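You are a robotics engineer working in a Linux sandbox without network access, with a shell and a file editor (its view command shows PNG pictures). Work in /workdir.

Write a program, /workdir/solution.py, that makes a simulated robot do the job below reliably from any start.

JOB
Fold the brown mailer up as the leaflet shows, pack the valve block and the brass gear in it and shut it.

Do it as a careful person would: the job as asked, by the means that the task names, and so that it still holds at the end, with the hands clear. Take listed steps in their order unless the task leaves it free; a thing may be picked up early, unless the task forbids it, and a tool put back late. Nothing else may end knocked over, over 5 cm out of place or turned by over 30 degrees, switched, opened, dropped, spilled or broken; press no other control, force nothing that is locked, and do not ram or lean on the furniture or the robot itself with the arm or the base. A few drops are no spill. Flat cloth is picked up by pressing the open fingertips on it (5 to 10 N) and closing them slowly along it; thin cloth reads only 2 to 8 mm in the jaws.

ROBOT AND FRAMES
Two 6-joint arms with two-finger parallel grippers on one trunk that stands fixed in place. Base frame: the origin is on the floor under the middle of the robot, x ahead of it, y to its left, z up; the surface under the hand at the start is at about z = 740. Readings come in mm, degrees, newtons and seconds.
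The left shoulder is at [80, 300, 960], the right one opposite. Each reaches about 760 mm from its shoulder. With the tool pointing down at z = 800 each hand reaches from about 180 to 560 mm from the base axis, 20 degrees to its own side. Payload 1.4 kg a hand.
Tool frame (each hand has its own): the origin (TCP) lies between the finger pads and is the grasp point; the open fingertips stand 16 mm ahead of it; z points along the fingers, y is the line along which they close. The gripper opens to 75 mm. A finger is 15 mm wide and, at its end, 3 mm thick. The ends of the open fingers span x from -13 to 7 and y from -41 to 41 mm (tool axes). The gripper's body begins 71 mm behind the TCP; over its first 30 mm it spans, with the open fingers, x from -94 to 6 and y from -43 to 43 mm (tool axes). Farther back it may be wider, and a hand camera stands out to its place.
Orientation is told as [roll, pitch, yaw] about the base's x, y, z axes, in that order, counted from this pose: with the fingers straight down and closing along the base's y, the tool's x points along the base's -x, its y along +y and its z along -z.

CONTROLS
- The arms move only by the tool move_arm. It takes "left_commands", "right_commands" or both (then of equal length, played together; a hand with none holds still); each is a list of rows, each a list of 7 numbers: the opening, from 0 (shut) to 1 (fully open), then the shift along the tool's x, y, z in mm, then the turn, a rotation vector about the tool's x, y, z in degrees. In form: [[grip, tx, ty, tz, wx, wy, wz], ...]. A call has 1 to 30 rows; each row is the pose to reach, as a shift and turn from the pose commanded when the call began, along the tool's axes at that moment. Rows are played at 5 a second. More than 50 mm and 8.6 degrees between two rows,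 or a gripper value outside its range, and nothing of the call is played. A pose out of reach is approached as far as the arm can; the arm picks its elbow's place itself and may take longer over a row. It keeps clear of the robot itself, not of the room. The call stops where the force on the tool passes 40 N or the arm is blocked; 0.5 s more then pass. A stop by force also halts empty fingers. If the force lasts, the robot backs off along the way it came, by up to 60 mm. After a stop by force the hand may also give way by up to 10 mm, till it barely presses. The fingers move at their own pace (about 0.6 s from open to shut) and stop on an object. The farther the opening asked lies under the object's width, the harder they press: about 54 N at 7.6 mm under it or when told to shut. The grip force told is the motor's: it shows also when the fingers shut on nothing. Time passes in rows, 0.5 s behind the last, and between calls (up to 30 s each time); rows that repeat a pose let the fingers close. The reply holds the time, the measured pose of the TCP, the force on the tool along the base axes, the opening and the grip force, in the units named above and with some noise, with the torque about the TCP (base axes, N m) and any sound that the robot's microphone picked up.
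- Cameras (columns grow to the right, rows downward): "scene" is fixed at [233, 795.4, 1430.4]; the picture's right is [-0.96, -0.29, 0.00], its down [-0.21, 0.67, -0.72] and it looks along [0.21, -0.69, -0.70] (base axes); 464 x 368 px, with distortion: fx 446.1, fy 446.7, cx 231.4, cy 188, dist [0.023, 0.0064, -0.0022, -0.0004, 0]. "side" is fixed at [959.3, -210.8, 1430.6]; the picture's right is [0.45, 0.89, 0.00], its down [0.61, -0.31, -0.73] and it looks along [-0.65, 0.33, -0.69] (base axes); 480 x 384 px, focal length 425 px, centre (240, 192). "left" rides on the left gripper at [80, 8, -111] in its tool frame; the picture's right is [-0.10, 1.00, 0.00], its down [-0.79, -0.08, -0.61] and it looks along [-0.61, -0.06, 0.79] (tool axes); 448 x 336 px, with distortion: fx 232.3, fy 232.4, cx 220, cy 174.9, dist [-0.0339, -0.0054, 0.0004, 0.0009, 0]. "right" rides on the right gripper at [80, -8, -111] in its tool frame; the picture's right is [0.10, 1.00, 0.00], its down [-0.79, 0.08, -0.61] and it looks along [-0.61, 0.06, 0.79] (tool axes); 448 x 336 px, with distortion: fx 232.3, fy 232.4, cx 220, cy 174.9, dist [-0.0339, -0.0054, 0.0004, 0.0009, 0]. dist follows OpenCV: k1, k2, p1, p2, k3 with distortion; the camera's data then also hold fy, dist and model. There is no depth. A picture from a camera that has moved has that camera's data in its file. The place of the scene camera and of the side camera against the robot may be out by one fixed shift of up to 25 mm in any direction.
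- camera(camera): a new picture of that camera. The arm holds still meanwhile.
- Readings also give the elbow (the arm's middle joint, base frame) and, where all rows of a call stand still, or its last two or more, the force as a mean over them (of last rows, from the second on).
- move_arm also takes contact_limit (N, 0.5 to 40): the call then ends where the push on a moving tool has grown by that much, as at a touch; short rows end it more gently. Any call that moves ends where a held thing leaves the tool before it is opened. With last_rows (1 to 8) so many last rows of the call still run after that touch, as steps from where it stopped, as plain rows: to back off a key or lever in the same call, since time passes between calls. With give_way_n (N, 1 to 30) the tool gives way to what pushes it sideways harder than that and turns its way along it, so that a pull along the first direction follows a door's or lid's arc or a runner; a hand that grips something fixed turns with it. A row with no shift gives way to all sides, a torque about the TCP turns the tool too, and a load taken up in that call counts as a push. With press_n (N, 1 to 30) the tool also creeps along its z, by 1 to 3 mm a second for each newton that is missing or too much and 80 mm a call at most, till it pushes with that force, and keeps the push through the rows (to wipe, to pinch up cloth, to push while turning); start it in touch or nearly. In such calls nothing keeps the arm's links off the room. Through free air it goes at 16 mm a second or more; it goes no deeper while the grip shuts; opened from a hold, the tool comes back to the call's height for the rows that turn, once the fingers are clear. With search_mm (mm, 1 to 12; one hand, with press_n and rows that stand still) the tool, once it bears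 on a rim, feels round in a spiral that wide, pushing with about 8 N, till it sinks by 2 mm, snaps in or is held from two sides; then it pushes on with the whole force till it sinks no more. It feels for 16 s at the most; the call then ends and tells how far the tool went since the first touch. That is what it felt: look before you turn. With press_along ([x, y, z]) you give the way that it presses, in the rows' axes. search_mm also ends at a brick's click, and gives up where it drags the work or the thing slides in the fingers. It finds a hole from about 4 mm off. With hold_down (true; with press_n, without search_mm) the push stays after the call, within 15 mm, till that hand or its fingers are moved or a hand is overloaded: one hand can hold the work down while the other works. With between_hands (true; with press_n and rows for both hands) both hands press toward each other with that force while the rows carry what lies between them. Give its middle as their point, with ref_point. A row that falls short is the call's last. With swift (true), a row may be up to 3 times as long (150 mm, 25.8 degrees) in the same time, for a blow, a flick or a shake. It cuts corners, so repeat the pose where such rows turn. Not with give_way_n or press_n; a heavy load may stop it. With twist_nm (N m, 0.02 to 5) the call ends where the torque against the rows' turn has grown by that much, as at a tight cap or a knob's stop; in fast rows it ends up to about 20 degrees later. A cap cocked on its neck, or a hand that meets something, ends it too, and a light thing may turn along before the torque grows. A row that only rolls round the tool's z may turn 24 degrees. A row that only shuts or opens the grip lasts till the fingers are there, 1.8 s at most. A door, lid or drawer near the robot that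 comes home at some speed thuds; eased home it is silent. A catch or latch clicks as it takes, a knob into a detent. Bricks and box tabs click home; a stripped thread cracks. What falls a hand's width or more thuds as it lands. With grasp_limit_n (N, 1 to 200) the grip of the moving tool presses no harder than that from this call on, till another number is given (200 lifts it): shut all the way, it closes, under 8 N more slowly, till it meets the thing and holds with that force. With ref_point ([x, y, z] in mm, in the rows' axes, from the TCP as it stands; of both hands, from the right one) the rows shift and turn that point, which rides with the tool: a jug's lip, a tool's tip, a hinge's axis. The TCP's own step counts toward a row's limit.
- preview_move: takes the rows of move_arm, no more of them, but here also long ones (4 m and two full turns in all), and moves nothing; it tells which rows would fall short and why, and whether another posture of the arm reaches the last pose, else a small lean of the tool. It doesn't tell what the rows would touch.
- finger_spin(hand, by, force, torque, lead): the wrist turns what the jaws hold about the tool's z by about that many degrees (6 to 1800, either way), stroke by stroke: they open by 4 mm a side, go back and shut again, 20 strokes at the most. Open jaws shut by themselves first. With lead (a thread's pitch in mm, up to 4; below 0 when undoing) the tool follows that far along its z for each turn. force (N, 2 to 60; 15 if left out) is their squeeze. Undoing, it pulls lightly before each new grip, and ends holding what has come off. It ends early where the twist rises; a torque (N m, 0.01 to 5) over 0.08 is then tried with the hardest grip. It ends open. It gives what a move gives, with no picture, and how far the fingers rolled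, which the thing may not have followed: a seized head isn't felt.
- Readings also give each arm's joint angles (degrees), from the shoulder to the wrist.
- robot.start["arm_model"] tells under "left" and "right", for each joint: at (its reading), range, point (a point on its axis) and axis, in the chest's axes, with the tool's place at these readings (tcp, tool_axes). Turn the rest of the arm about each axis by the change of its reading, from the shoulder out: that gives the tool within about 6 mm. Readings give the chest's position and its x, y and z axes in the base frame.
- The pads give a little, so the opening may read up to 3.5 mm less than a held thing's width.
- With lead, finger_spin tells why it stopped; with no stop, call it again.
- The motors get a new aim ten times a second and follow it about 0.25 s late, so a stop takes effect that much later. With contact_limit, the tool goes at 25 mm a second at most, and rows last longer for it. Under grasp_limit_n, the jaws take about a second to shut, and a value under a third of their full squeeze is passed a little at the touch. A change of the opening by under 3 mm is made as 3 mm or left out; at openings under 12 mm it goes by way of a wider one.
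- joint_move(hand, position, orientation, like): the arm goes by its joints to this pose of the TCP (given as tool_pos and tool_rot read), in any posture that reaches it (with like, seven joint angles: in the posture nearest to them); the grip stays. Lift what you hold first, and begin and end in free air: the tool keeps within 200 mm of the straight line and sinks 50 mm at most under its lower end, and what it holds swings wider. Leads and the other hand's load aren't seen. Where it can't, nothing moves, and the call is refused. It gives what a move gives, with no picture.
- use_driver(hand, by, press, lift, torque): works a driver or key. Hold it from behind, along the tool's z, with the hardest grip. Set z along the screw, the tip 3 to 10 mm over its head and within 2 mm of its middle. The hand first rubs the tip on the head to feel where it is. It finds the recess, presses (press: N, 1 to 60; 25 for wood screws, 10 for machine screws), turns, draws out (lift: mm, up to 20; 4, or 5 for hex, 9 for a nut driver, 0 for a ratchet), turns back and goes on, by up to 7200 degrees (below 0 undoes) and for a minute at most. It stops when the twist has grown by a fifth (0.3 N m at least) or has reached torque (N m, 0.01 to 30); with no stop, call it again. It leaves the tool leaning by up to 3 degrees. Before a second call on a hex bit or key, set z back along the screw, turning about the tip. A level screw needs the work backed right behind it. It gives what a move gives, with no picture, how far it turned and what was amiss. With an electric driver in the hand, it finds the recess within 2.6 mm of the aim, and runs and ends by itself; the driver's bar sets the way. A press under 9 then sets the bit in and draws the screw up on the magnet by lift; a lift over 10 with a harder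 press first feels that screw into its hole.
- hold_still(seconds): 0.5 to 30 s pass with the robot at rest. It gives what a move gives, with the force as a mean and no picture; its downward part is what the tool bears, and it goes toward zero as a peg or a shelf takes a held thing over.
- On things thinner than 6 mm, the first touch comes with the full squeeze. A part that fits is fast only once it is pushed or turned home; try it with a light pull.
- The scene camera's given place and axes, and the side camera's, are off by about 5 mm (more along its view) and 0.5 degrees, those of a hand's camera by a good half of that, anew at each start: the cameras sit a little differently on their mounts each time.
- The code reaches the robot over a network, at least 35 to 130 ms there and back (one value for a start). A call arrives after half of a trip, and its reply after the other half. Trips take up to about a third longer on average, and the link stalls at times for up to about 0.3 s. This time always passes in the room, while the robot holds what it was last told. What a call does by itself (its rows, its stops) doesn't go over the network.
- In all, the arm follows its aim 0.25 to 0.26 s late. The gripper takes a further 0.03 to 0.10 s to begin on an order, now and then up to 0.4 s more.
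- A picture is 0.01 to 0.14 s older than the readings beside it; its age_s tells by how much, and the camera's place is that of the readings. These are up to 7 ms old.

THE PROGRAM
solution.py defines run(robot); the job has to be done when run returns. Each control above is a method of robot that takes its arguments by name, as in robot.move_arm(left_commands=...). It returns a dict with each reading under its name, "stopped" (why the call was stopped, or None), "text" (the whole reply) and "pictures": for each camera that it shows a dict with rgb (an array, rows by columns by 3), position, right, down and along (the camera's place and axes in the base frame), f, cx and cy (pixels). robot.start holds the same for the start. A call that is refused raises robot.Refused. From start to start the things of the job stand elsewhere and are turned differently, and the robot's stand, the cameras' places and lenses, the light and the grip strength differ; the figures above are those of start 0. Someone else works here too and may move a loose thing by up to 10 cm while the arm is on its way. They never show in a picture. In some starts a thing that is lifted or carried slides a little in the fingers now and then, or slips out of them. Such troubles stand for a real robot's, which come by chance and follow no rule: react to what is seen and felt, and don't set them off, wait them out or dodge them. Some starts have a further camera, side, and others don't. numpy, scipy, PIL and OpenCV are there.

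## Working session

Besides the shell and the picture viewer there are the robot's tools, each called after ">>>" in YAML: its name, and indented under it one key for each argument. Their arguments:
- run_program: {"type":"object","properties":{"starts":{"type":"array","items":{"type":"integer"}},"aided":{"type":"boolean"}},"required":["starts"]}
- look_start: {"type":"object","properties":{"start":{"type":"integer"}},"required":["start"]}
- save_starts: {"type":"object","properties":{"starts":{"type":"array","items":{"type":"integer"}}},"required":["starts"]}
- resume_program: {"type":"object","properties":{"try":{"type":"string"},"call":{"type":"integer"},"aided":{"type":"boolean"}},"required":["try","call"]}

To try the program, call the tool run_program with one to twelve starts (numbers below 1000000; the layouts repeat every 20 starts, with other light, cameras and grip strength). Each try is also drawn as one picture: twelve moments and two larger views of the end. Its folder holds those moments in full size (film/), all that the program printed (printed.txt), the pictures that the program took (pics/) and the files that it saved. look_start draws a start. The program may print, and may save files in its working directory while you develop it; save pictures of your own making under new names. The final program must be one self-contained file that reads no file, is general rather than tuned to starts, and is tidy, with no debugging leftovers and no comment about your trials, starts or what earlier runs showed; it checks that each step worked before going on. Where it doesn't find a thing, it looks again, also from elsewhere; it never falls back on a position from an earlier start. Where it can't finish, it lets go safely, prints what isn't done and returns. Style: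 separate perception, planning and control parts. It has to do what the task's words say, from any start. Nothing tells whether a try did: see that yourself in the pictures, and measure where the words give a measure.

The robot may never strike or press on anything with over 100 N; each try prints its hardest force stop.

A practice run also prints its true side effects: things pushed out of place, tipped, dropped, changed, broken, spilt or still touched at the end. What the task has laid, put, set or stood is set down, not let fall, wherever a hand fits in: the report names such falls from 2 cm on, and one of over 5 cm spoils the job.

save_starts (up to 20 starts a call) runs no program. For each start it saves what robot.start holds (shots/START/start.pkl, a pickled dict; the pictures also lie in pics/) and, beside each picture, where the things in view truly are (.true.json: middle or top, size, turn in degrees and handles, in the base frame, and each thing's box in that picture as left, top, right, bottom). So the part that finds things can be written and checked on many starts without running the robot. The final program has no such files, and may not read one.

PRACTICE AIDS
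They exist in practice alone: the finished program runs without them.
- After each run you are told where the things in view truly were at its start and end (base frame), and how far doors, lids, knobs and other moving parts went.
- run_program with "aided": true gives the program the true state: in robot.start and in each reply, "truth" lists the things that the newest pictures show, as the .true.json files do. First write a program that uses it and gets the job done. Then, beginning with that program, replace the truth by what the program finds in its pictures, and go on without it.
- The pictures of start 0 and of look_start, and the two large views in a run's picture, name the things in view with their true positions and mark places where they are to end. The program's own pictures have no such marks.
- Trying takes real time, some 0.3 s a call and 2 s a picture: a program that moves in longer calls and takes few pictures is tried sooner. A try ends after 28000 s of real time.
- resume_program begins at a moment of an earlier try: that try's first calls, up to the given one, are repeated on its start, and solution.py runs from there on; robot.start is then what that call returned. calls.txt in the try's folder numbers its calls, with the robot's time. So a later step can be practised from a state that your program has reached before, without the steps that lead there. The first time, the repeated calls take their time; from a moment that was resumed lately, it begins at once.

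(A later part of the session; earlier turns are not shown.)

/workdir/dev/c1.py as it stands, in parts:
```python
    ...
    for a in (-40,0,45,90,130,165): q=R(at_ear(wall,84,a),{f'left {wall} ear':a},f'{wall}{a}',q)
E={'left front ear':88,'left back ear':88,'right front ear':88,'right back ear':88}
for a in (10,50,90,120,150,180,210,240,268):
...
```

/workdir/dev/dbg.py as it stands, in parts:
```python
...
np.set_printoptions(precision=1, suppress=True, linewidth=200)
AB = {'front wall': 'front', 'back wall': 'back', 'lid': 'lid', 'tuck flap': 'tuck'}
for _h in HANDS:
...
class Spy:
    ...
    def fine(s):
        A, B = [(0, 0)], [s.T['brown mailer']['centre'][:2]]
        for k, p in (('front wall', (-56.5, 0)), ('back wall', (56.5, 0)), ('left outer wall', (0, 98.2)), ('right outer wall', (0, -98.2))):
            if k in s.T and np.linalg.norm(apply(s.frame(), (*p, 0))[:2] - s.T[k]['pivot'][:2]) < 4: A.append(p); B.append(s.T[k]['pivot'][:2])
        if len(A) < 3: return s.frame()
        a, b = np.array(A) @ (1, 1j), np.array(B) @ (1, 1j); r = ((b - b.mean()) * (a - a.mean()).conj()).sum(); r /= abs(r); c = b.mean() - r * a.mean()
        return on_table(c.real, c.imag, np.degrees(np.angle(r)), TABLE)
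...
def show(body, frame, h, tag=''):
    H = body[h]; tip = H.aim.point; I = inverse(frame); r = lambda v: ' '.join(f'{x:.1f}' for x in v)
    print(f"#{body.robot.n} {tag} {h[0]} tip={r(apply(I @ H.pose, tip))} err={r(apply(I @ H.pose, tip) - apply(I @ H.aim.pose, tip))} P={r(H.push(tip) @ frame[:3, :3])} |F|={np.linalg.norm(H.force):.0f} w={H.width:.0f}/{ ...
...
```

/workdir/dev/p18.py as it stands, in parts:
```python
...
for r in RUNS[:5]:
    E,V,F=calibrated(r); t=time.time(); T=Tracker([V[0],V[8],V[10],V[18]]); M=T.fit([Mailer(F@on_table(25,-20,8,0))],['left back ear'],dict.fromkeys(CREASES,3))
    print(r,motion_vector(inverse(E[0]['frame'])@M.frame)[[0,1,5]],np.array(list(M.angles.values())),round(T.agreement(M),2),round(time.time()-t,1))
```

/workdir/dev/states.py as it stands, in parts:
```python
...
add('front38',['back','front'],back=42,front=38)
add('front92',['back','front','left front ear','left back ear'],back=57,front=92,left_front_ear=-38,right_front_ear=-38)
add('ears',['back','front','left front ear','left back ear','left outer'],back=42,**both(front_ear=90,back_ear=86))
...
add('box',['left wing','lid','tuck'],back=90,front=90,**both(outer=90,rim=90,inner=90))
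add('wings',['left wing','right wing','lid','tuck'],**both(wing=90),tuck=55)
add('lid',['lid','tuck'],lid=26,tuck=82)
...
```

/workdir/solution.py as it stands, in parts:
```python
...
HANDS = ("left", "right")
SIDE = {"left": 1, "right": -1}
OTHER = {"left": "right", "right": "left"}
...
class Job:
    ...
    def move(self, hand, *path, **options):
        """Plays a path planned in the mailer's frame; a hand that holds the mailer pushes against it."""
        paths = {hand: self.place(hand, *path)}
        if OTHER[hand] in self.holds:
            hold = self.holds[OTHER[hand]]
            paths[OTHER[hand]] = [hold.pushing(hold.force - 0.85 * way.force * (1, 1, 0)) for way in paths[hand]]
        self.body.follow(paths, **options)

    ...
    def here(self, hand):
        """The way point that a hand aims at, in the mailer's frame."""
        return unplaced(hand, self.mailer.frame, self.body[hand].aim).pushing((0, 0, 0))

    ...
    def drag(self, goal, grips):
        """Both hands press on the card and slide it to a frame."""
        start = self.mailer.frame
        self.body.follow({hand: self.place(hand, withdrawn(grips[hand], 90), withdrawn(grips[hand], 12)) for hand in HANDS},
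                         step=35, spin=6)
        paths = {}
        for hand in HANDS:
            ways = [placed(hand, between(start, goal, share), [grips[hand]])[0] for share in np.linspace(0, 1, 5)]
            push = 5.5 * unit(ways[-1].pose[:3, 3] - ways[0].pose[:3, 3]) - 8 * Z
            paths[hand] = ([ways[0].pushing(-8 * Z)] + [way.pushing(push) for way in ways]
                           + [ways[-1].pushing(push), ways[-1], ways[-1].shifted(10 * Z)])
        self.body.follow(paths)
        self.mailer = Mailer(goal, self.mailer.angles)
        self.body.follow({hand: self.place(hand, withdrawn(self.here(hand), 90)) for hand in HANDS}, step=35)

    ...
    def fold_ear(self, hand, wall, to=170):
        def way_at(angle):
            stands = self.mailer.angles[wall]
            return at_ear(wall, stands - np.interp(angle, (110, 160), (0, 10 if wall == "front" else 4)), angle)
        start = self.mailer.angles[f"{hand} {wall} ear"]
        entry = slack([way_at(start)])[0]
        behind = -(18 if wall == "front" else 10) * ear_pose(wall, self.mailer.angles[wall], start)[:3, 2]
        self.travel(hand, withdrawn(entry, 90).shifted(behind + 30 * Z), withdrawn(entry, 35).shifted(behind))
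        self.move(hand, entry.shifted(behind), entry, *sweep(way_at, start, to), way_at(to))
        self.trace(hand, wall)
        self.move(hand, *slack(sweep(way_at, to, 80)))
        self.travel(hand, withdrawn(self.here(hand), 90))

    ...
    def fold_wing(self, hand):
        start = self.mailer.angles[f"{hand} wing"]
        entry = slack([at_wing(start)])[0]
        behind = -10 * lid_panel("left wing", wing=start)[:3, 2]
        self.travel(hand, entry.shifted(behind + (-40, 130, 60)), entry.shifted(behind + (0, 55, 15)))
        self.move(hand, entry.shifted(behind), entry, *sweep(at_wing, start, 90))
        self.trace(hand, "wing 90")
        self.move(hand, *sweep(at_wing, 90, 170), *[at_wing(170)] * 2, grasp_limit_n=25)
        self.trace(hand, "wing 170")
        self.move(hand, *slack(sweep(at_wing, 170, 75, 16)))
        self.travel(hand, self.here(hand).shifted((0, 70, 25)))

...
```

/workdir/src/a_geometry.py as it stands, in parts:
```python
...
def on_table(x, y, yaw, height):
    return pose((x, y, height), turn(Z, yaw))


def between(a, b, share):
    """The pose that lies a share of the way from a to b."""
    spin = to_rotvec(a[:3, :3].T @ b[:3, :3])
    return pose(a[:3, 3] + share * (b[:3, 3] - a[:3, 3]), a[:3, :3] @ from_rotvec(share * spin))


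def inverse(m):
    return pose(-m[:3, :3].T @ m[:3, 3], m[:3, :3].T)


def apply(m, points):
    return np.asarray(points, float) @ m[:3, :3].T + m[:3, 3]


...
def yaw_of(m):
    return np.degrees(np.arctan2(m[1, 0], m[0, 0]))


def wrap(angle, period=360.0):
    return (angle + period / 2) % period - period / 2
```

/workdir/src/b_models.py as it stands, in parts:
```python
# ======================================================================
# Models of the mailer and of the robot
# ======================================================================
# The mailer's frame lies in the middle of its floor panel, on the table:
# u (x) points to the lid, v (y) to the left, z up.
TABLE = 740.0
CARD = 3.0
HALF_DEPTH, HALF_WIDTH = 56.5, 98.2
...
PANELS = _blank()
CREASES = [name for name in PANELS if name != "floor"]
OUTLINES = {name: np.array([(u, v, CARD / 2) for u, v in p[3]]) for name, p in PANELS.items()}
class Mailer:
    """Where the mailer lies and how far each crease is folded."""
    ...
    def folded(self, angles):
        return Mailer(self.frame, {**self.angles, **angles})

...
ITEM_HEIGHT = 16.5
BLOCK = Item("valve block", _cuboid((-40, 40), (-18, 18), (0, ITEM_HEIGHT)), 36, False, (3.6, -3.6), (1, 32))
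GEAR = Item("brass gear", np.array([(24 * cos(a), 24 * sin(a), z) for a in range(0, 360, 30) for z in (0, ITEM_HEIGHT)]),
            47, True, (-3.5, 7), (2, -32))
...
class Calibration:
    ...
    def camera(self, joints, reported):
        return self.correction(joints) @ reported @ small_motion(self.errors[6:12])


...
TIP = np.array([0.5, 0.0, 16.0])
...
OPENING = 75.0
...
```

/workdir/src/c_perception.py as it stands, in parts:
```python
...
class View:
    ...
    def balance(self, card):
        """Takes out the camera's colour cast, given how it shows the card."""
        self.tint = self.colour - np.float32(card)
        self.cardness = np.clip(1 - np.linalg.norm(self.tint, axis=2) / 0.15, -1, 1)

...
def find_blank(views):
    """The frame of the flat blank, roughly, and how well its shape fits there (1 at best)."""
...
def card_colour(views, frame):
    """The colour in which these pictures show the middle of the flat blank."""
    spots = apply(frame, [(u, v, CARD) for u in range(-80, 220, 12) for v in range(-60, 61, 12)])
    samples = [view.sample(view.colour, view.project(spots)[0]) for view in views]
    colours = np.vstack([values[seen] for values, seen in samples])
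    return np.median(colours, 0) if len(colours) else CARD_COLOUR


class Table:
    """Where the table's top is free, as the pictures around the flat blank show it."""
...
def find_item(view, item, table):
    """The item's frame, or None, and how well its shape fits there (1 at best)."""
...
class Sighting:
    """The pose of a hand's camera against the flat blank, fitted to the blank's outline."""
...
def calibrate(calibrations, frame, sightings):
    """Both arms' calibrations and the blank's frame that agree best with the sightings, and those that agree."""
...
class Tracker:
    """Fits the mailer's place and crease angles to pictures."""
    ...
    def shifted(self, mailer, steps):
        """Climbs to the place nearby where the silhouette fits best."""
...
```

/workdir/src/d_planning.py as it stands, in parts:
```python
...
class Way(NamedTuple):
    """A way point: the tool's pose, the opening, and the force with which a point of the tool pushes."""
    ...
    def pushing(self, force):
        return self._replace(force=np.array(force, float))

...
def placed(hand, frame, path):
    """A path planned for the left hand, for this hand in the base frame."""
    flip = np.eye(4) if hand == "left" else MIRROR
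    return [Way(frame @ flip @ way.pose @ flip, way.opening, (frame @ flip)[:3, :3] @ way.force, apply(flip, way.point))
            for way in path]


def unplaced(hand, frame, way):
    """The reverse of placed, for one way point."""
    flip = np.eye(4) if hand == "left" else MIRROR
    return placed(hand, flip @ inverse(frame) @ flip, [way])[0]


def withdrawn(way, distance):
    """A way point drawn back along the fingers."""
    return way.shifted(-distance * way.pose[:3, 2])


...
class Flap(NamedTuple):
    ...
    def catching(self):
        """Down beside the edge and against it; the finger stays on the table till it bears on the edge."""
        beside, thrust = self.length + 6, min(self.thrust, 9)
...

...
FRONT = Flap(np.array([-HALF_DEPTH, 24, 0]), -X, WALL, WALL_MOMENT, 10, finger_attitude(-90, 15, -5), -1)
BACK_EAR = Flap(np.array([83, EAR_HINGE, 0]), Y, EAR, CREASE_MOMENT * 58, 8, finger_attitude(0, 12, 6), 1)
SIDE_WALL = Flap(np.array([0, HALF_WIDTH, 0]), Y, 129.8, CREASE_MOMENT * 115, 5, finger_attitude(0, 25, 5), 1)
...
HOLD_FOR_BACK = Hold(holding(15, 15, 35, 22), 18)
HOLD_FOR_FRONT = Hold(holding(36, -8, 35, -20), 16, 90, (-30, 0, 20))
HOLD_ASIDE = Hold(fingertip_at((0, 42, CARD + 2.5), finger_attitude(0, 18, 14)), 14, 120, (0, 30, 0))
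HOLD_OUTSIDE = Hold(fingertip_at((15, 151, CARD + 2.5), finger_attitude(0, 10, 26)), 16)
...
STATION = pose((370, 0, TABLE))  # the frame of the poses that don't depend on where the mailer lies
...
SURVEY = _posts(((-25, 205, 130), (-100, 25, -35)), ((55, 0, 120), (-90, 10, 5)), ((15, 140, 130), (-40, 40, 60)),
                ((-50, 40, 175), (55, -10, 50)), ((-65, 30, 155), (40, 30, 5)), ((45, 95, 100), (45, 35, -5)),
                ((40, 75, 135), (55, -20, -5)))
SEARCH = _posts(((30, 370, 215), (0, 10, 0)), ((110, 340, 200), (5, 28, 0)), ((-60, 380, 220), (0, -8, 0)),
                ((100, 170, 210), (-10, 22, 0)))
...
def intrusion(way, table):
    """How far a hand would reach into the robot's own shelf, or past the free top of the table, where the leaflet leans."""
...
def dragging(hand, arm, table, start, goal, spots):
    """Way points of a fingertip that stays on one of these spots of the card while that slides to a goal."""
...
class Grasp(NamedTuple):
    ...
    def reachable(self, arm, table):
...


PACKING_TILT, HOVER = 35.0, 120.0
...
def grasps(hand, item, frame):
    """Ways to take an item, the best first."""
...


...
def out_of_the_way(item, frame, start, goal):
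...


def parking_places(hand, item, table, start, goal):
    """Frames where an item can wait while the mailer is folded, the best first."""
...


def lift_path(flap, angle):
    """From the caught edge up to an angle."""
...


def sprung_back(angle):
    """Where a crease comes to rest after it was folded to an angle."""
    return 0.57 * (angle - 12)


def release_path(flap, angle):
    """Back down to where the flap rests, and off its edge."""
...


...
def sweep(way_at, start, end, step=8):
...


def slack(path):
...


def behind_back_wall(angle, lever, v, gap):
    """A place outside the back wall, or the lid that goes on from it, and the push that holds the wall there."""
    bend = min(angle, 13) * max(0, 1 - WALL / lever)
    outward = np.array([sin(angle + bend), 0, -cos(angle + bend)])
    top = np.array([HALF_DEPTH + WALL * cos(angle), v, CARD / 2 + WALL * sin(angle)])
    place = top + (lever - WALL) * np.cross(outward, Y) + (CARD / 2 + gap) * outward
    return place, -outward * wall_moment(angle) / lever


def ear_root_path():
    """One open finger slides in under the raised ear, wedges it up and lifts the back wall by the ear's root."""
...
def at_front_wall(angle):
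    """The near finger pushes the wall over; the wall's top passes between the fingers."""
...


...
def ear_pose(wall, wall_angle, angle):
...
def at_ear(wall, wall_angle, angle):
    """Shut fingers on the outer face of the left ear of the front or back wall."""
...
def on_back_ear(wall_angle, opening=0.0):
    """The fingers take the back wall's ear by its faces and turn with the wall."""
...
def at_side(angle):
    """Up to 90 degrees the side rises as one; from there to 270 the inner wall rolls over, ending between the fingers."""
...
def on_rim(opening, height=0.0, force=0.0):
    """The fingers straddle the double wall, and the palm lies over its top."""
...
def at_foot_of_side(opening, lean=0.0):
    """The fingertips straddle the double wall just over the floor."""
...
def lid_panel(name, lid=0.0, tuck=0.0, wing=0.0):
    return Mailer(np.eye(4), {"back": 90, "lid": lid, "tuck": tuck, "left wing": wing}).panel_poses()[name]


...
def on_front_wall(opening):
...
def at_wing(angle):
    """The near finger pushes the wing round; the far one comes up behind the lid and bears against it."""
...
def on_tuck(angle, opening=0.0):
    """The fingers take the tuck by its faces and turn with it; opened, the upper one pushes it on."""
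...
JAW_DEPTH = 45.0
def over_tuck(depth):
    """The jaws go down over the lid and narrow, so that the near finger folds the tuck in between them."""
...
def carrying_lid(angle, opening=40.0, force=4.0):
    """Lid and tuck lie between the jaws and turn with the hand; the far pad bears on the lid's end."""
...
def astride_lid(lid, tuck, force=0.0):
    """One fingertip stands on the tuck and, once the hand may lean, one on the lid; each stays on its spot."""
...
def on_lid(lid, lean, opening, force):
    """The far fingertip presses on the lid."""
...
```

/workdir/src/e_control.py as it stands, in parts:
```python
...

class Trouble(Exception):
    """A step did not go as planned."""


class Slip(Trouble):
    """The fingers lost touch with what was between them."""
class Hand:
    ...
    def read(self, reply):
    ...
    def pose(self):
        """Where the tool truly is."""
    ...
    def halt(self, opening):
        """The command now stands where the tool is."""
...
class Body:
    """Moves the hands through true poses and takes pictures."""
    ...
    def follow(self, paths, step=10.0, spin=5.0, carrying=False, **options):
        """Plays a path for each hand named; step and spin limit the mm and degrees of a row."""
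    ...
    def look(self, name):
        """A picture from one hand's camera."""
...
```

```bash
cd /workdir && cat >> src/e_control.py <<'E'
class Worker:
    """The motions of the job. They are planned in the frame of self.mailer, which is what was last seen."""

    def __init__(self, body):
        self.body, self.mailer = body, None
        self.holds = {}  # hand -> (what it holds by, the way point that it keeps)

    # ---- moving and holding

    def move(self, hand, *path, **options):
        """Plays a path planned in the mailer's frame; a hand that holds the mailer pushes against it."""
        paths = {hand: placed(hand, self.mailer.frame, path)}
        if OTHER[hand] in self.holds:
            hold = self.holds[OTHER[hand]][1]
            paths[OTHER[hand]] = [hold.pushing(hold.force - 0.85 * way.force * (1, 1, 0)) for way in paths[hand]]
        self.body.follow(paths, **options)

    def travel(self, hand, *path):
        self.move(hand, *path, **BRISK)

    def here(self, hand):
        """The way point that a hand aims at, in the mailer's frame."""
        return unplaced(hand, self.mailer.frame, self.body[hand].aim).pushing((0, 0, 0))

    def post(self, hands, *ways):
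        self.body.follow({hand: placed(hand, STATION, ways) for hand in hands}, **BRISK)

    def rest(self, *hands):
        away = [hand for hand in hands if not np.allclose(self.body[hand].aim.pose, placed(hand, STATION, [REST])[0].pose)]
        if away:
            self.post(away, REST)

    def keep(self, hand, by):
        self.holds[hand] = by, self.body[hand].aim

    def holding(self, hand, by):
        return hand in self.holds and self.holds[hand][0] is by

    def hold(self, hand, hold):
        """One hand presses on the card; the other is left free, at rest."""
        if not self.holding(hand, hold):
            self.free_hands()
            self.travel(hand, hold.entry, withdrawn(hold.way, 90), withdrawn(hold.way, 12))
            self.move(hand, hold.way, hold.way.pushing(-hold.force * Z))
            self.keep(hand, hold)

    def let_go(self, hand):
        by, way = self.holds.pop(hand)[0], self.here(hand)
        if isinstance(by, Hold):
            self.move(hand, way, way.shifted(8 * Z))
            self.travel(hand, withdrawn(way.shifted(8 * Z), 90))
        else:
            self.move(hand, way, way, *[way._replace(opening=36)] * 3)
            self.travel(hand, self.here(hand).shifted((-10, 0, 35)), self.here(hand).shifted((-30, 0, 80)))

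    def free_hands(self):
        for hand in list(self.holds):
            self.let_go(hand)
        self.rest(*HANDS)

    def back_off(self):
        """After a trouble: both hands stop pushing, open, draw back along their fingers and rise."""
        for hand in sorted(HANDS, key=lambda name: name in self.holds):
            self.holds.pop(hand, None)
            arm = self.body[hand]
            way = Way(arm.pose, max(arm.width, 30) if arm.width > 1.5 else 0.0)
            up = max(TABLE + 150 - way.pose[2, 3], 0)
            if up:
                back = withdrawn(way, 70).shifted(10 * Z)
                back = back.shifted(max(intrusion(back, None) + 5, 0) * X)
                for path in ([way] * 3, [back], [back.shifted(max(TABLE + 150 - back.pose[2, 3], 0) * Z)]):
                    try:
                        self.body.move(hand, *path, step=20)
                    except Trouble:
                        continue
            self.rest(hand)

    # ---- sliding the mailer

    def drag(self, goal, spots):
        """Both hands press on the card and slide it to a frame."""
        lines = {hand: dragging(hand, self.body[hand].model, self.body.table, self.mailer.frame, goal, spots) for hand in HANDS}
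        if None in lines.values():
            raise Trouble("the hands can't reach the mailer")
        self.body.follow({hand: [withdrawn(line[0], 90), withdrawn(line[0], 12)] for hand, line in lines.items()}, **BRISK)
        paths = {}
        for hand, line in lines.items():
            way_to_go = line[-1].pose[:3, 3] - line[0].pose[:3, 3]
            push = 5.5 * way_to_go / max(np.linalg.norm(way_to_go), 20) - 8 * Z
            paths[hand] = ([line[0].pushing(-8 * Z)] + [way.pushing(push) for way in line]
                           + [line[-1].pushing(push), line[-1], line[-1].shifted(10 * Z)])
        self.body.follow(paths)
        self.body.follow({hand: [withdrawn(line[-1], 100)] for hand, line in lines.items()}, **BRISK)

    def slide_box(self, hand, goal):
        """One hand takes the front wall and slides the box to a frame."""
        self.hold_front_wall(hand, 0)
        self.body.move(hand, *[placed(hand, between(self.mailer.frame, goal, share), [on_front_wall(0)])[0] for share in (0.5, 1, 1)])
        self.mailer = Mailer(goal, self.mailer.angles)
        self.let_go(hand)

    # ---- front and back walls, ears

    def lift_edge(self, hand, flap, angle):
        """Catches the edge of a flap that lies flat, and lifts it till it stays raised."""
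        self.travel(hand, flap.way(flap.length + 6, 80), flap.way(flap.length + 6, 20))
        self.move(hand, *flap.catching(), *lift_path(flap, angle), step=4)
        self.move(hand, *release_path(flap, angle))
        self.travel(hand, self.here(hand).shifted(8 * flap.outward + 60 * Z))

    def lift_by_ear_root(self, hand):
        path = ear_root_path()
        self.travel(hand, path[0].shifted((-20, 40, 40)), path[0])
        self.move(hand, *path[1:], step=6)
        self.move(hand, *slack(path[:6:-1]))
        self.travel(hand, self.here(hand).shifted((0, 40, 5)), self.here(hand).shifted((0, 80, 25)))

    def push_lid(self, hand, to):
        path = sweep(at_back_wall, self.mailer.angles["back"] - 12, to)
        entry = slack(path)[0]
        self.travel(hand, entry.shifted((-30, 130, 40)), entry.shifted((0, 100, 0)))
        self.move(hand, entry, *path[1:], path[-1])
        self.move(hand, *slack(sweep(at_back_wall, to, sprung_back(to) - 8)))
        self.travel(hand, self.here(hand).shifted((0, 100, 0)), self.here(hand).shifted((-30, 130, 20)))

    def push_front_wall(self, hand):
        """Folds the front wall nearly onto the floor, so that it springs back to upright."""
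        start = self.mailer.angles["front"]
        entry = slack([at_front_wall(start)])[0]
        self.travel(hand, entry.shifted((-10, 0, 90)), entry.shifted((-10, 0, 15)))
        self.move(hand, entry.shifted(-10 * X), entry, *sweep(at_front_wall, start, 132))
        for angle in range(136, 166, 4):
            self.move(hand, at_front_wall(angle - 2), at_front_wall(angle))
            if np.linalg.norm(self.body[hand].force) > (22 if angle > 155 else 30):
                break
        self.move(hand, *slack(sweep(at_front_wall, angle, 80)))
        self.travel(hand, self.here(hand).shifted((0, 10, 70)))

    def nudge_front_wall(self, hand):
        path = sweep(nudging_front_wall, min(self.mailer.angles["front"] - 15, 55), 96)
        self.travel(hand, withdrawn(path[0], 90), withdrawn(path[0], 25))
        self.move(hand, *path, path[-1])
        self.move(hand, *slack(path[::-3]), withdrawn(slack(path)[1], 60))

    def fold_ear(self, hand, wall, to=170):
        def way_at(angle):
            return at_ear(wall, stands - np.interp(angle, (110, 160), (0, 10 if wall == "front" else 4)), angle)

        stands, start = self.mailer.angles[wall], self.mailer.angles[f"{hand} {wall} ear"]
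        entry = slack([way_at(start)])[0]
        behind = -(18 if wall == "front" else 12) * ear_pose(wall, stands, start)[:3, 2]
        self.travel(hand, withdrawn(entry, 90).shifted(behind + 30 * Z), withdrawn(entry, 35).shifted(behind))
        self.move(hand, entry.shifted(behind), entry, *sweep(way_at, start, to), way_at(to))
        self.move(hand, *slack(sweep(way_at, to, 80)))
        self.travel(hand, withdrawn(self.here(hand), 90))

    # ---- side walls

    def hold_back_wall(self, hand):
        """Takes the back wall by its ear and turns it nearly upright."""
        start = self.mailer.angles["back"]
        entry = on_back_ear(start, 40)
        self.travel(hand, entry.shifted((-70, 0, 80)), entry.shifted((-35, 0, 40)))
        self.move(hand, entry)
        self.move(hand, *[on_back_ear(start)] * 5, grasp_limit_n=200)
        self.turn_back_wall(hand, 76)

    def turn_back_wall(self, hand, to):
        self.move(hand, *sweep(lambda angle: on_back_ear(angle).pushing(-np.interp(angle, (40, 70), (4, 12)) * Z),
                               self.mailer.angles["back"], to))
        self.keep(hand, on_back_ear)
        self.mailer = self.mailer.folded({"back": to})

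    def raise_side(self, hand):
        """Brings the side up to 105 degrees, from under it or, where it is bent further, from beside it."""
        start = sum(self.mailer.angles[f"{hand} {part}"] for part in SIDE_PARTS)
        if start < 50:
            entry = slack([at_side(8)])[0]
            self.travel(hand, withdrawn(entry, 60).shifted(40 * Z), withdrawn(entry, 35))
            self.move(hand, entry, *sweep(at_side, 8, 105))
        else:
            entry = slack([at_side(45)])[0]
            self.travel(hand, entry.shifted((0, 50, 70)), entry.shifted((0, 30, -35)))
            self.move(hand, entry.shifted((0, -30, -25)), at_side(90).shifted(-45 * Z), at_side(105).shifted(-30 * Z))

    def roll_side(self, hand):
        for start, end in ((105, 165), (165, 180), (180, 195), (195, 255)):
            self.move(hand, *sweep(at_side, start, end))

    def seat_side(self, hand):
        """Pinches the double wall and presses it home; tells whether its tabs clicked."""
        heard = len(self.body.heard)
        for _ in range(4):
            self.move(hand, at_foot_of_side(34, 7), *[at_foot_of_side(0, 7)] * 4, *[at_foot_of_side(0)] * 3, grasp_limit_n=200, spin=2)
            if self.body[hand].width < 10.5:
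                break
        self.move(hand, *[at_foot_of_side(20)] * 3, on_rim(20, 5))
        self.move(hand, *[on_rim(0, 5)] * 6, grasp_limit_n=7)
        for force in (8, 14, 18, 22):
            self.move(hand, *[on_rim(0, 0, force)] * 2)
            if np.linalg.norm(self.body[hand].force) > 30:
                break
        self.move(hand, *[on_rim(20, 0, force)] * 3)
        self.move(hand, on_rim(24), on_rim(24, 6))
        return any("click" in sound for sound in self.body.heard[heard:])

    def hold_side(self, hand):
        """Takes the finished double wall, from just over it."""
        self.move(hand, on_rim(24, 3), on_rim(24, 0, 6), *[on_rim(0, 0, 14)] * 5, grasp_limit_n=25)
        self.keep(hand, on_rim)

    # ---- items

    def take(self, item, grasp):
        """Closes on an item and lifts it a little; tells how much higher than planned the fingers hold it."""
        hand, opening = grasp.hand, min(item.width + 28, OPENING)
        self.body.move(hand, withdrawn(grasp.way(opening), 35), step=25)
        self.body.move(hand, *[grasp.way(opening)] * 2)
        if (apply(self.body[hand].pose, TIP) - apply(self.body[hand].aim.pose, TIP))[2] > 7:
            raise Trouble(f"a finger came down on the {item.name}")
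        self.body.move(hand, *[grasp.way(0)] * 6, grasp_limit_n=200)
        higher = (apply(self.body[hand].pose, TIP) - apply(self.body[hand].aim.pose, TIP))[2]
        self.carry(item, hand)
        self.carry(item, hand, grasp.way(0, 22))
        return higher

    def carry(self, item, hand, *path, step=20):
        if path:
            self.body.move(hand, *path, step=step, carrying=True)
        if abs(self.body[hand].width - item.width + 1.5) > 5:
            raise Slip(f"the {item.name} is not in the fingers")

    def set_down(self, item, hand, way):
        self.carry(item, hand, way.shifted(8 * Z), way, way.pushing(-2 * Z), step=10)
        free = way._replace(opening=item.width + 12)
        self.body.move(hand, *[free] * 4, free.shifted(25 * Z))
        self.body.move(hand, withdrawn(free.shifted(25 * Z), 100), **BRISK)

    def put_aside(self, item, grasp, parking):
        higher = self.take(item, grasp)
        self.carry(item, grasp.hand, parking.way(0, 22))
        self.set_down(item, grasp.hand, parking.way(0, higher))

    def put_in(self, item, grasp):
        hand, frame = grasp.hand, self.mailer.frame
        down = grasp._replace(frame=frame @ pose((*item.spot, CARD))).way(0, self.take(item, grasp))
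        u, out = frame[:3, 0], SIDE[hand] * frame[:3, 1]
        beside = down.shifted(-60 * u + (205 - SIDE[hand] * item.spot[1]) * out)
        self.carry(item, hand, beside.shifted(25 * Z))
        self.carry(item, hand, beside.shifted(88 * Z), down.shifted(-50 * u + 88 * Z), down.shifted(-6 * u + 84 * Z))
        self.carry(item, hand, down.shifted(-3 * u + 40 * Z), step=10)
        self.set_down(item, hand, down)

    # ---- wings, tuck and lid

    def hold_front_wall(self, hand, force=15):
        entry = on_front_wall(36)
        self.travel(hand, entry.shifted((-10, 30, 85)), entry.shifted((0, 0, 45)))
        self.move(hand, entry, *[on_front_wall(0)] * 5, on_front_wall(0).pushing(-force * Z), grasp_limit_n=200)
        self.keep(hand, on_front_wall)
        if self.body[hand].width < 1:
            raise Trouble("the fingers missed the front wall")

    def fold_wing(self, hand):
        start = self.mailer.angles[f"{hand} wing"]
        entry = slack([at_wing(start)])[0]
        behind = -10 * lid_panel("left wing", wing=start)[:3, 2]
        self.travel(hand, entry.shifted(behind + (-40, 130, 60)), entry.shifted(behind + (0, 55, 15)))
        self.move(hand, entry.shifted(behind), entry, *sweep(at_wing, start, 90))
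        self.move(hand, *sweep(at_wing, 90, 170), *[at_wing(170)] * 2, grasp_limit_n=25)
        self.move(hand, *slack(sweep(at_wing, 170, 75, 16)))
        self.travel(hand, self.here(hand).shifted((0, 70, 25)))

    def bend_tuck(self, hand):
        start = max(self.mailer.angles["tuck"], 0)
        entry = on_tuck(start, 44).shifted(20 * X)
        self.travel(hand, withdrawn(entry, 55).shifted((-30, 30, 0)), withdrawn(entry, 45))
        self.move(hand, entry, *[on_tuck(start)] * 5, grasp_limit_n=200)
        self.move(hand, *sweep(lambda angle: on_tuck(angle).pushing((min(angle / 6, 2), 0, -8)), start, 72))
        self.move(hand, *sweep(lambda angle: on_tuck(angle, 22).pushing((2, 0, -5.5)), 72, 100))
        self.move(hand, *sweep(lambda angle: on_tuck(angle, 22), 100, 72), on_tuck(55, 34))
        self.travel(hand, withdrawn(self.here(hand), 50))

    def crease_lid(self, hand):
        entry = over_tuck(-40)
        self.travel(hand, entry.shifted((-40, 30, 35)), entry.shifted(15 * Z))
        self.move(hand, *sweep(over_tuck, -40, JAW_DEPTH))
        self.move(hand, *sweep(carrying_lid, 0, 52, 5))
        self.move(hand, *sweep(lambda angle: carrying_lid(angle, 40, 1), 52, 34), *[carrying_lid(34, 68, 0)] * 3)
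        self.travel(hand, withdrawn(self.here(hand), 80))

    def shut_lid(self, hand):
        """Steers the tuck in behind the front wall, then presses the lid down."""
        lid, tuck = self.mailer.angles["lid"], self.mailer.angles["tuck"]
        entry = astride_lid(lid, tuck)
        self.travel(hand, entry.shifted((-20, 60, 70)), entry.shifted(45 * Z), entry.shifted(20 * Z))
        self.move(hand, entry, *[astride_lid(*stage) for stage in ((35, 88, 2), (44, 96, 3)) if stage[0] > lid])
        self.move(hand, astride_lid(max(lid, 47), 112, 3), astride_lid(max(lid, 50), 128, 4))
        for angle in (60, 68):
            self.move(hand, astride_lid(max(lid, angle - 4), 128, 5), astride_lid(max(lid, angle), 126, 6))
        self.move(hand, astride_lid(70, 100, 7), on_lid(72, 5, 65, 7), on_lid(76, -8, OPENING, 7), on_lid(80, -8, OPENING, 7))
        self.press_lid(hand)

    def press_lid(self, hand):
        for force in (8, 14):
            self.move(hand, *[on_lid(90, -8, OPENING, force)] * 3)
        self.move(hand, self.here(hand), self.here(hand).shifted(30 * Z), step=4)
        self.travel(hand, withdrawn(self.here(hand), 110))


E
python3 - <<'E'
s=open('/workdir/src/e_control.py').read()
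s=s.replace('''class Trouble(Exception):''','''BRISK = dict(step=35, spin=6.5)


class Trouble(Exception):''').replace("# ======================================================================\n\n\nBRISK","# ======================================================================\n\nBRISK")
open('/workdir/src/e_control.py','w').write(s)
s=open('/workdir/src/b_models.py').read()
s=s.replace('''CREASES = [''','''SIDE_PARTS = ("outer", "rim", "inner")
CREASES = [''');open('/workdir/src/b_models.py','w').write(s)
E
cat > src/f_job.py <<'E'
# ======================================================================
# The job: each step is tried, looked at, and tried again if need be
# ======================================================================

WORK_X = 362.0
ITEMS = (BLOCK, GEAR)


class Unfinished(Exception):
    """A step could not be done."""


class Job(Worker):

    def __init__(self, body):
        super().__init__(body)
        self.expected, self.expected_frame = {}, None
        self.bent = set()  # creases that have been worked on
        self.views = []  # the newest pictures
        self.items = {}  # name -> frame where the item was last seen
        self.packed = set()

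    @property
    def angles(self):
        return self.mailer.angles

    # ---- looking

    def look_from(self, hands, posts):
        views = []
        for way in posts:
            self.post(hands, way, way)
            views += [self.body.look(hand) for hand in hands]
        self.rest(*hands)
        return views

    def survey(self):
        """Finds the flat blank, calibrates both arms against it and measures the table."""
        for _ in range(3):
            self.rest(*HANDS)
            views = self.look_from(HANDS, LOOKOUTS + SEARCH[:1])
            for hand in HANDS:
                views += self.look_from([hand], SURVEY)
            frame, fit = find_blank(views)
            if fit < 0.3:
                continue
            for hand in HANDS:
                self.body[hand].card_colour = card_colour([view for view in views if view.hand == hand], frame)
            for view in views:
                view.balance(self.body[view.hand].card_colour)
            sightings = [sighting for sighting in (Sighting(view, frame) for view in views) if sighting.good]
            if len(sightings) < 10:
                continue
            calibrations, frame, sightings = calibrate({hand: self.body[hand].calibration for hand in HANDS}, frame, sightings)
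            if min(sum(s.view.hand == hand for s in sightings) for hand in HANDS) < 5:
                continue
            for hand in HANDS:
                self.body[hand].calibration = calibrations[hand]
                self.body[hand].halt(0.0, keep_command=True)
            for view in views:
                view.pose = calibrations[view.hand].camera(view.joints, view.reported)
            self.body.table, self.mailer, self.views = Table(views, frame), Mailer(frame), views
            return
        raise Unfinished("the flat mailer was not found")

    def expect(self, angles):
        self.expected.update(angles)
        self.bent.update(angles)

    def see(self):
        """Looks at the mailer with the free hands and fits the model to what they show."""
        spread = {name: 6.0 if name in self.bent else 1.0 for name in CREASES}
        hoped = Mailer(self.mailer.frame if self.expected_frame is None else self.expected_frame, {**self.angles, **self.expected})
        for posts in (LOOKOUTS, LOOKOUTS + SEARCH):
            hands = [hand for hand in HANDS if hand not in self.holds]
            self.rest(*hands)
            self.views = self.look_from(hands, posts)
            seen, agreement = self.recognise([hoped, self.mailer], list(self.expected), spread)
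            if agreement > 0.4:
                self.mailer, self.expected, self.expected_frame = seen, {}, None
                return
            self.free_hands()
        raise Unfinished("the mailer was lost from sight")

    def recognise(self, guesses, loose, spread):
        tracker = Tracker(self.views)
        seen = tracker.fit(guesses, loose, spread)
        return seen, tracker.agreement(seen)

    def attempt(self, what, done, act, tries=3):
        for _ in range(tries):
            if done():
                return
            try:
                act()
            except Trouble as trouble:
                print(f"{what}: {trouble}")
                self.back_off()
            self.see()
        if not done():
            raise Unfinished(what)

    # ---- items

    def best_sight(self, item, views):
        return max((find_item(view, item, self.body.table) for view in views), key=lambda found: found[1])

    def search(self, item):
        """Where an item lies, roughly."""
        for posts in ([], SEARCH[:2], SEARCH[2:] + LOOKOUTS):
            if posts:
                self.views = self.look_from(HANDS, posts)
            frame, fit = self.best_sight(item, self.views)
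            if fit > 0.7:
                return frame
        if fit < 0.3:
            raise Trouble(f"the {item.name} was not found")
        return frame

    def approach(self, item):
        """Brings a hand over an item and looks at it from there; tells how to take it."""
        frame = self.items.pop(item.name, None)
        frame, self.views = self.search(item) if frame is None else frame, []
        hand, skip = "left" if frame[1, 3] > 0 else "right", 0
        for _ in range(5):
            options = (grasp for grasp in grasps(hand, item, frame) if grasp.reachable(self.body[hand].model, self.body.table))
            grasp = next(options, None)
            if grasp is None:
                raise Trouble(f"the {item.name} is out of reach")
            hover = withdrawn(grasp._replace(tilt=grasp.tilt - 15 * skip).way(OPENING), HOVER)
            self.body.move(hand, hover, hover, **BRISK)
            seen, fit = self.best_sight(item, [self.body.look(hand)])
            if seen is not None and fit > 0.4:
                moved = inverse(frame) @ seen
                turned, frame = 0 if item.round else wrap(yaw_of(moved), 180), seen
                if fit > 0.72 and not skip and np.linalg.norm(moved[:2, 3]) < 15 and abs(turned) < 8:
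                    return grasp._replace(frame=on_table(*seen[:2, 3], yaw_of(grasp.frame) + turned, TABLE))
            elif skip:
                break
            skip = int(fit <= 0.4)
        raise Trouble(f"the {item.name} is not where it was")

    def set_aside(self, item, grasp, goal):
        arm, table = self.body[grasp.hand].model, self.body.table
        options = (grasp._replace(frame=frame) for frame in parking_places(grasp.hand, item, table, self.mailer.frame, goal))
        parking = next((option for option in options if option.reachable(arm, table)), None)
        if parking is None:
            raise Trouble(f"there is no room for the {item.name}")
        self.put_aside(item, grasp, parking)
        self.rest(grasp.hand)

    def make_room(self, goal):
        """Items that lie where the blank or the hands will pass are set aside."""
        surveyed = self.views
        for item in ITEMS:
            self.views = surveyed
            for _ in range(6):
                try:
                    frame = self.items[item.name] = self.search(item)
                    if out_of_the_way(item, frame, self.mailer.frame, goal):
                        break
                    self.set_aside(item, self.approach(item), goal)
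                except Trouble as trouble:
                    print(f"setting the {item.name} aside: {trouble}")
                    self.back_off()
                self.views = []
            else:
                raise Unfinished(f"the {item.name} could not be set aside")

    def inside(self, item):
        frame, fit = self.best_sight(item, self.views)
        return fit > 0.3 and (np.abs(apply(inverse(self.mailer.frame), frame[:3, 3])[:2]) < (HALF_DEPTH, HALF_WIDTH - 10)).all()

    def pack(self, item):
        def act():
            self.centre(WORK_X, 20)
            grasp = self.approach(item)
            if grasp.tilt == PACKING_TILT and not grasp.lean:
                self.put_in(item, grasp)
            else:
                self.set_aside(item, grasp, self.mailer.frame)

        self.attempt(f"packing the {item.name}", lambda: self.inside(item), act, 6)

    # ---- folding

    def centre(self, x, tolerance=12):
        """Slides the mailer in front of the robot, squared to it."""
        def done():
            frame = self.mailer.frame
            return abs(frame[0, 3] - x) < tolerance and abs(frame[1, 3]) < tolerance + 8 and abs(yaw_of(frame)) < 7

        def act():
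            self.free_hands()
            yaw = yaw_of(self.mailer.frame)
            self.expected_frame = on_table(x, 0, yaw - np.clip(yaw, -45, 45), TABLE)
            if self.angles["right outer"] > 60:
                self.slide_box("left", self.expected_frame)
            else:
                self.drag(self.expected_frame, [(-15, 135), (25, 130)] + [(88, 120), (170, 110)] * (self.angles["back"] < 8))

        self.attempt("sliding the mailer into reach", done, act, 6)

    def start_back_wall(self, x):
        """Raises the back wall, with the lid on it, far enough that a finger can get under the lid."""
        def act():
            self.centre(x)
            self.hold("right", HOLD_FOR_BACK)
            if self.angles["back"] > 14:
                self.expect({"back": 42, "lid": 0})
                self.push_lid("left", 85)
            elif self.angles["left back ear"] > 14:
                self.expect({"back": 24, "left back ear": 27})
                self.lift_by_ear_root("left")
            else:
                self.expect({"left back ear": 27})
                self.lift_edge("left", BACK_EAR, 58)

        self.attempt("raising the back wall", lambda: self.angles["back"] > 35, act, 8)

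    def raise_front_wall(self):
        def act():
            self.centre(max(WORK_X, self.body.table.near + 140), 10)
            self.hold("right", HOLD_FOR_FRONT)
            if self.angles["front"] > 18:
                self.expect({"front": 90, "left front ear": -38, "right front ear": -38})
                self.push_front_wall("left")
            else:
                self.expect({"front": 38})
                self.lift_edge("left", FRONT, 80)

        self.attempt("raising the front wall", lambda: self.angles["front"] > 76, act, 6)

    def finish_back_wall(self):
        def act():
            self.centre(WORK_X - 7)
            self.hold("right", HOLD_OUTSIDE)
            self.expect({"back": 58, "lid": 0})
            self.push_lid("left", 118)

        self.attempt("raising the back wall", lambda: self.angles["back"] > 50, act)

    def fold_ears(self, hand):
        def act(wall):
            self.centre(WORK_X, 20)
            self.hold(OTHER[hand], HOLD_ASIDE)
            self.expect({f"{hand} {wall} ear": 88, wall: self.angles[wall] - 12})
            self.fold_ear(hand, wall)

        for wall in ("back", "front"):
            self.attempt(f"folding the {hand} {wall} ear in", lambda: self.angles[f"{hand} {wall} ear"] > 68, lambda: act(wall))

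    def square_front_wall(self):
        def act():
            self.hold("left", HOLD_ASIDE)
            self.expect({"front": 90})
            self.nudge_front_wall("right")

        self.attempt("standing the front wall upright", lambda: self.angles["front"] > 85, act)

    def lock_side(self, hand):
        """The left side is rolled while the right hand holds the back wall up; the left side then serves to hold the box."""
        parts = [f"{hand} {part}" for part in SIDE_PARTS]

        def hold_box():
            if not self.holding("left", on_rim):
                self.free_hands()
                self.travel("left", on_rim(24, 70), on_rim(24, 6))
                self.hold_side("left")

        def act():
            if hand == "right":
                hold_box()
            if sum(self.angles[part] for part in parts) < 12:
                if hand == "left":
                    self.centre(WORK_X, 20)
                    self.hold("right", HOLD_ASIDE)
                self.expect(dict(zip(parts, (10, 10))))
                return self.lift_edge(hand, SIDE_WALL, 48)
            self.expect({**dict.fromkeys(parts, 90), "back": 90})
            if hand == "left":
                self.free_hands()
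                self.hold_back_wall("right")
            self.raise_side(hand)
            if hand == "left":
                self.turn_back_wall("right", 90)
            self.roll_side(hand)
            any(self.seat_side(hand) for _ in range(3))
            self.travel(hand, on_rim(24, 70))
            self.free_hands()

        self.attempt(f"locking the {hand} side", lambda: min(self.angles[part] for part in parts) > 72, act, 5)

    def fold_wing_in(self, hand):
        def act():
            self.centre(WORK_X, 20)
            self.free_hands()
            self.hold_front_wall(OTHER[hand])
            self.expect({f"{hand} wing": 90})
            self.fold_wing(hand)
            self.rest(hand)
            self.free_hands()

        self.attempt(f"folding the {hand} wing", lambda: self.angles[f"{hand} wing"] > 80, act)

    def shut(self):
        def act():
            self.centre(WORK_X, 20)
            if self.angles["lid"] > 15:
                self.expect({"lid": 90, "tuck": 88})
                self.shut_lid("left")
            elif self.angles["tuck"] > 42:
                self.expect({"lid": 26, "tuck": 82})
                self.crease_lid("left")
            else:
                self.expect({"lid": 0, "tuck": 55})
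                self.bend_tuck("left")

        self.attempt("shutting the lid", lambda: self.angles["lid"] > 84, act, 8)

    def steps(self):
        """What has to be done, in its order."""
        def first_x():
            return min(self.body.table.far - 305, 338)

        return [("finding the mailer", self.survey),
                ("making room", lambda: self.make_room(on_table(first_x(), 0, 0, TABLE))),
                ("back wall", lambda: self.start_back_wall(first_x())),
                ("front wall", self.raise_front_wall),
                ("back wall upright", self.finish_back_wall),
                ("left ears", lambda: self.fold_ears("left")),
                ("right ears", lambda: self.fold_ears("right")),
                ("front wall upright", self.square_front_wall),
                ("left side", lambda: self.lock_side("left")),
                ("right side", lambda: self.lock_side("right")),
                ("gear", lambda: self.pack(GEAR)),
                ("valve block", lambda: self.pack(BLOCK)),
                ("left wing", lambda: self.fold_wing_in("left")),
                ("right wing", lambda: self.fold_wing_in("right")),
                ("lid", self.shut)]


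def run(robot):
    job = Job(Body(robot))
    steps = job.steps()
    try:
        while steps:
            steps[0][1]()
            steps.pop(0)
        job.free_hands()
    except (Unfinished, Trouble) as trouble:
        print(f"Stopped at: {trouble}. Not done: {', '.join(name for name, _ in steps)}.")
        try:
            job.back_off()
        except Trouble as further:
            print(f"The hands could not be drawn back: {further}")
E
python3 - <<'E'
s=open('/workdir/src/f_job.py').read()
s=s.replace('''                self.body[hand].calibration = calibrations[hand]
                self.body[hand].halt(0.0, keep_command=True)
''','''                self.body[hand].calibration = calibrations[hand]
''');open('/workdir/src/f_job.py','w').write(s)
E
```

```text
(no output)
```

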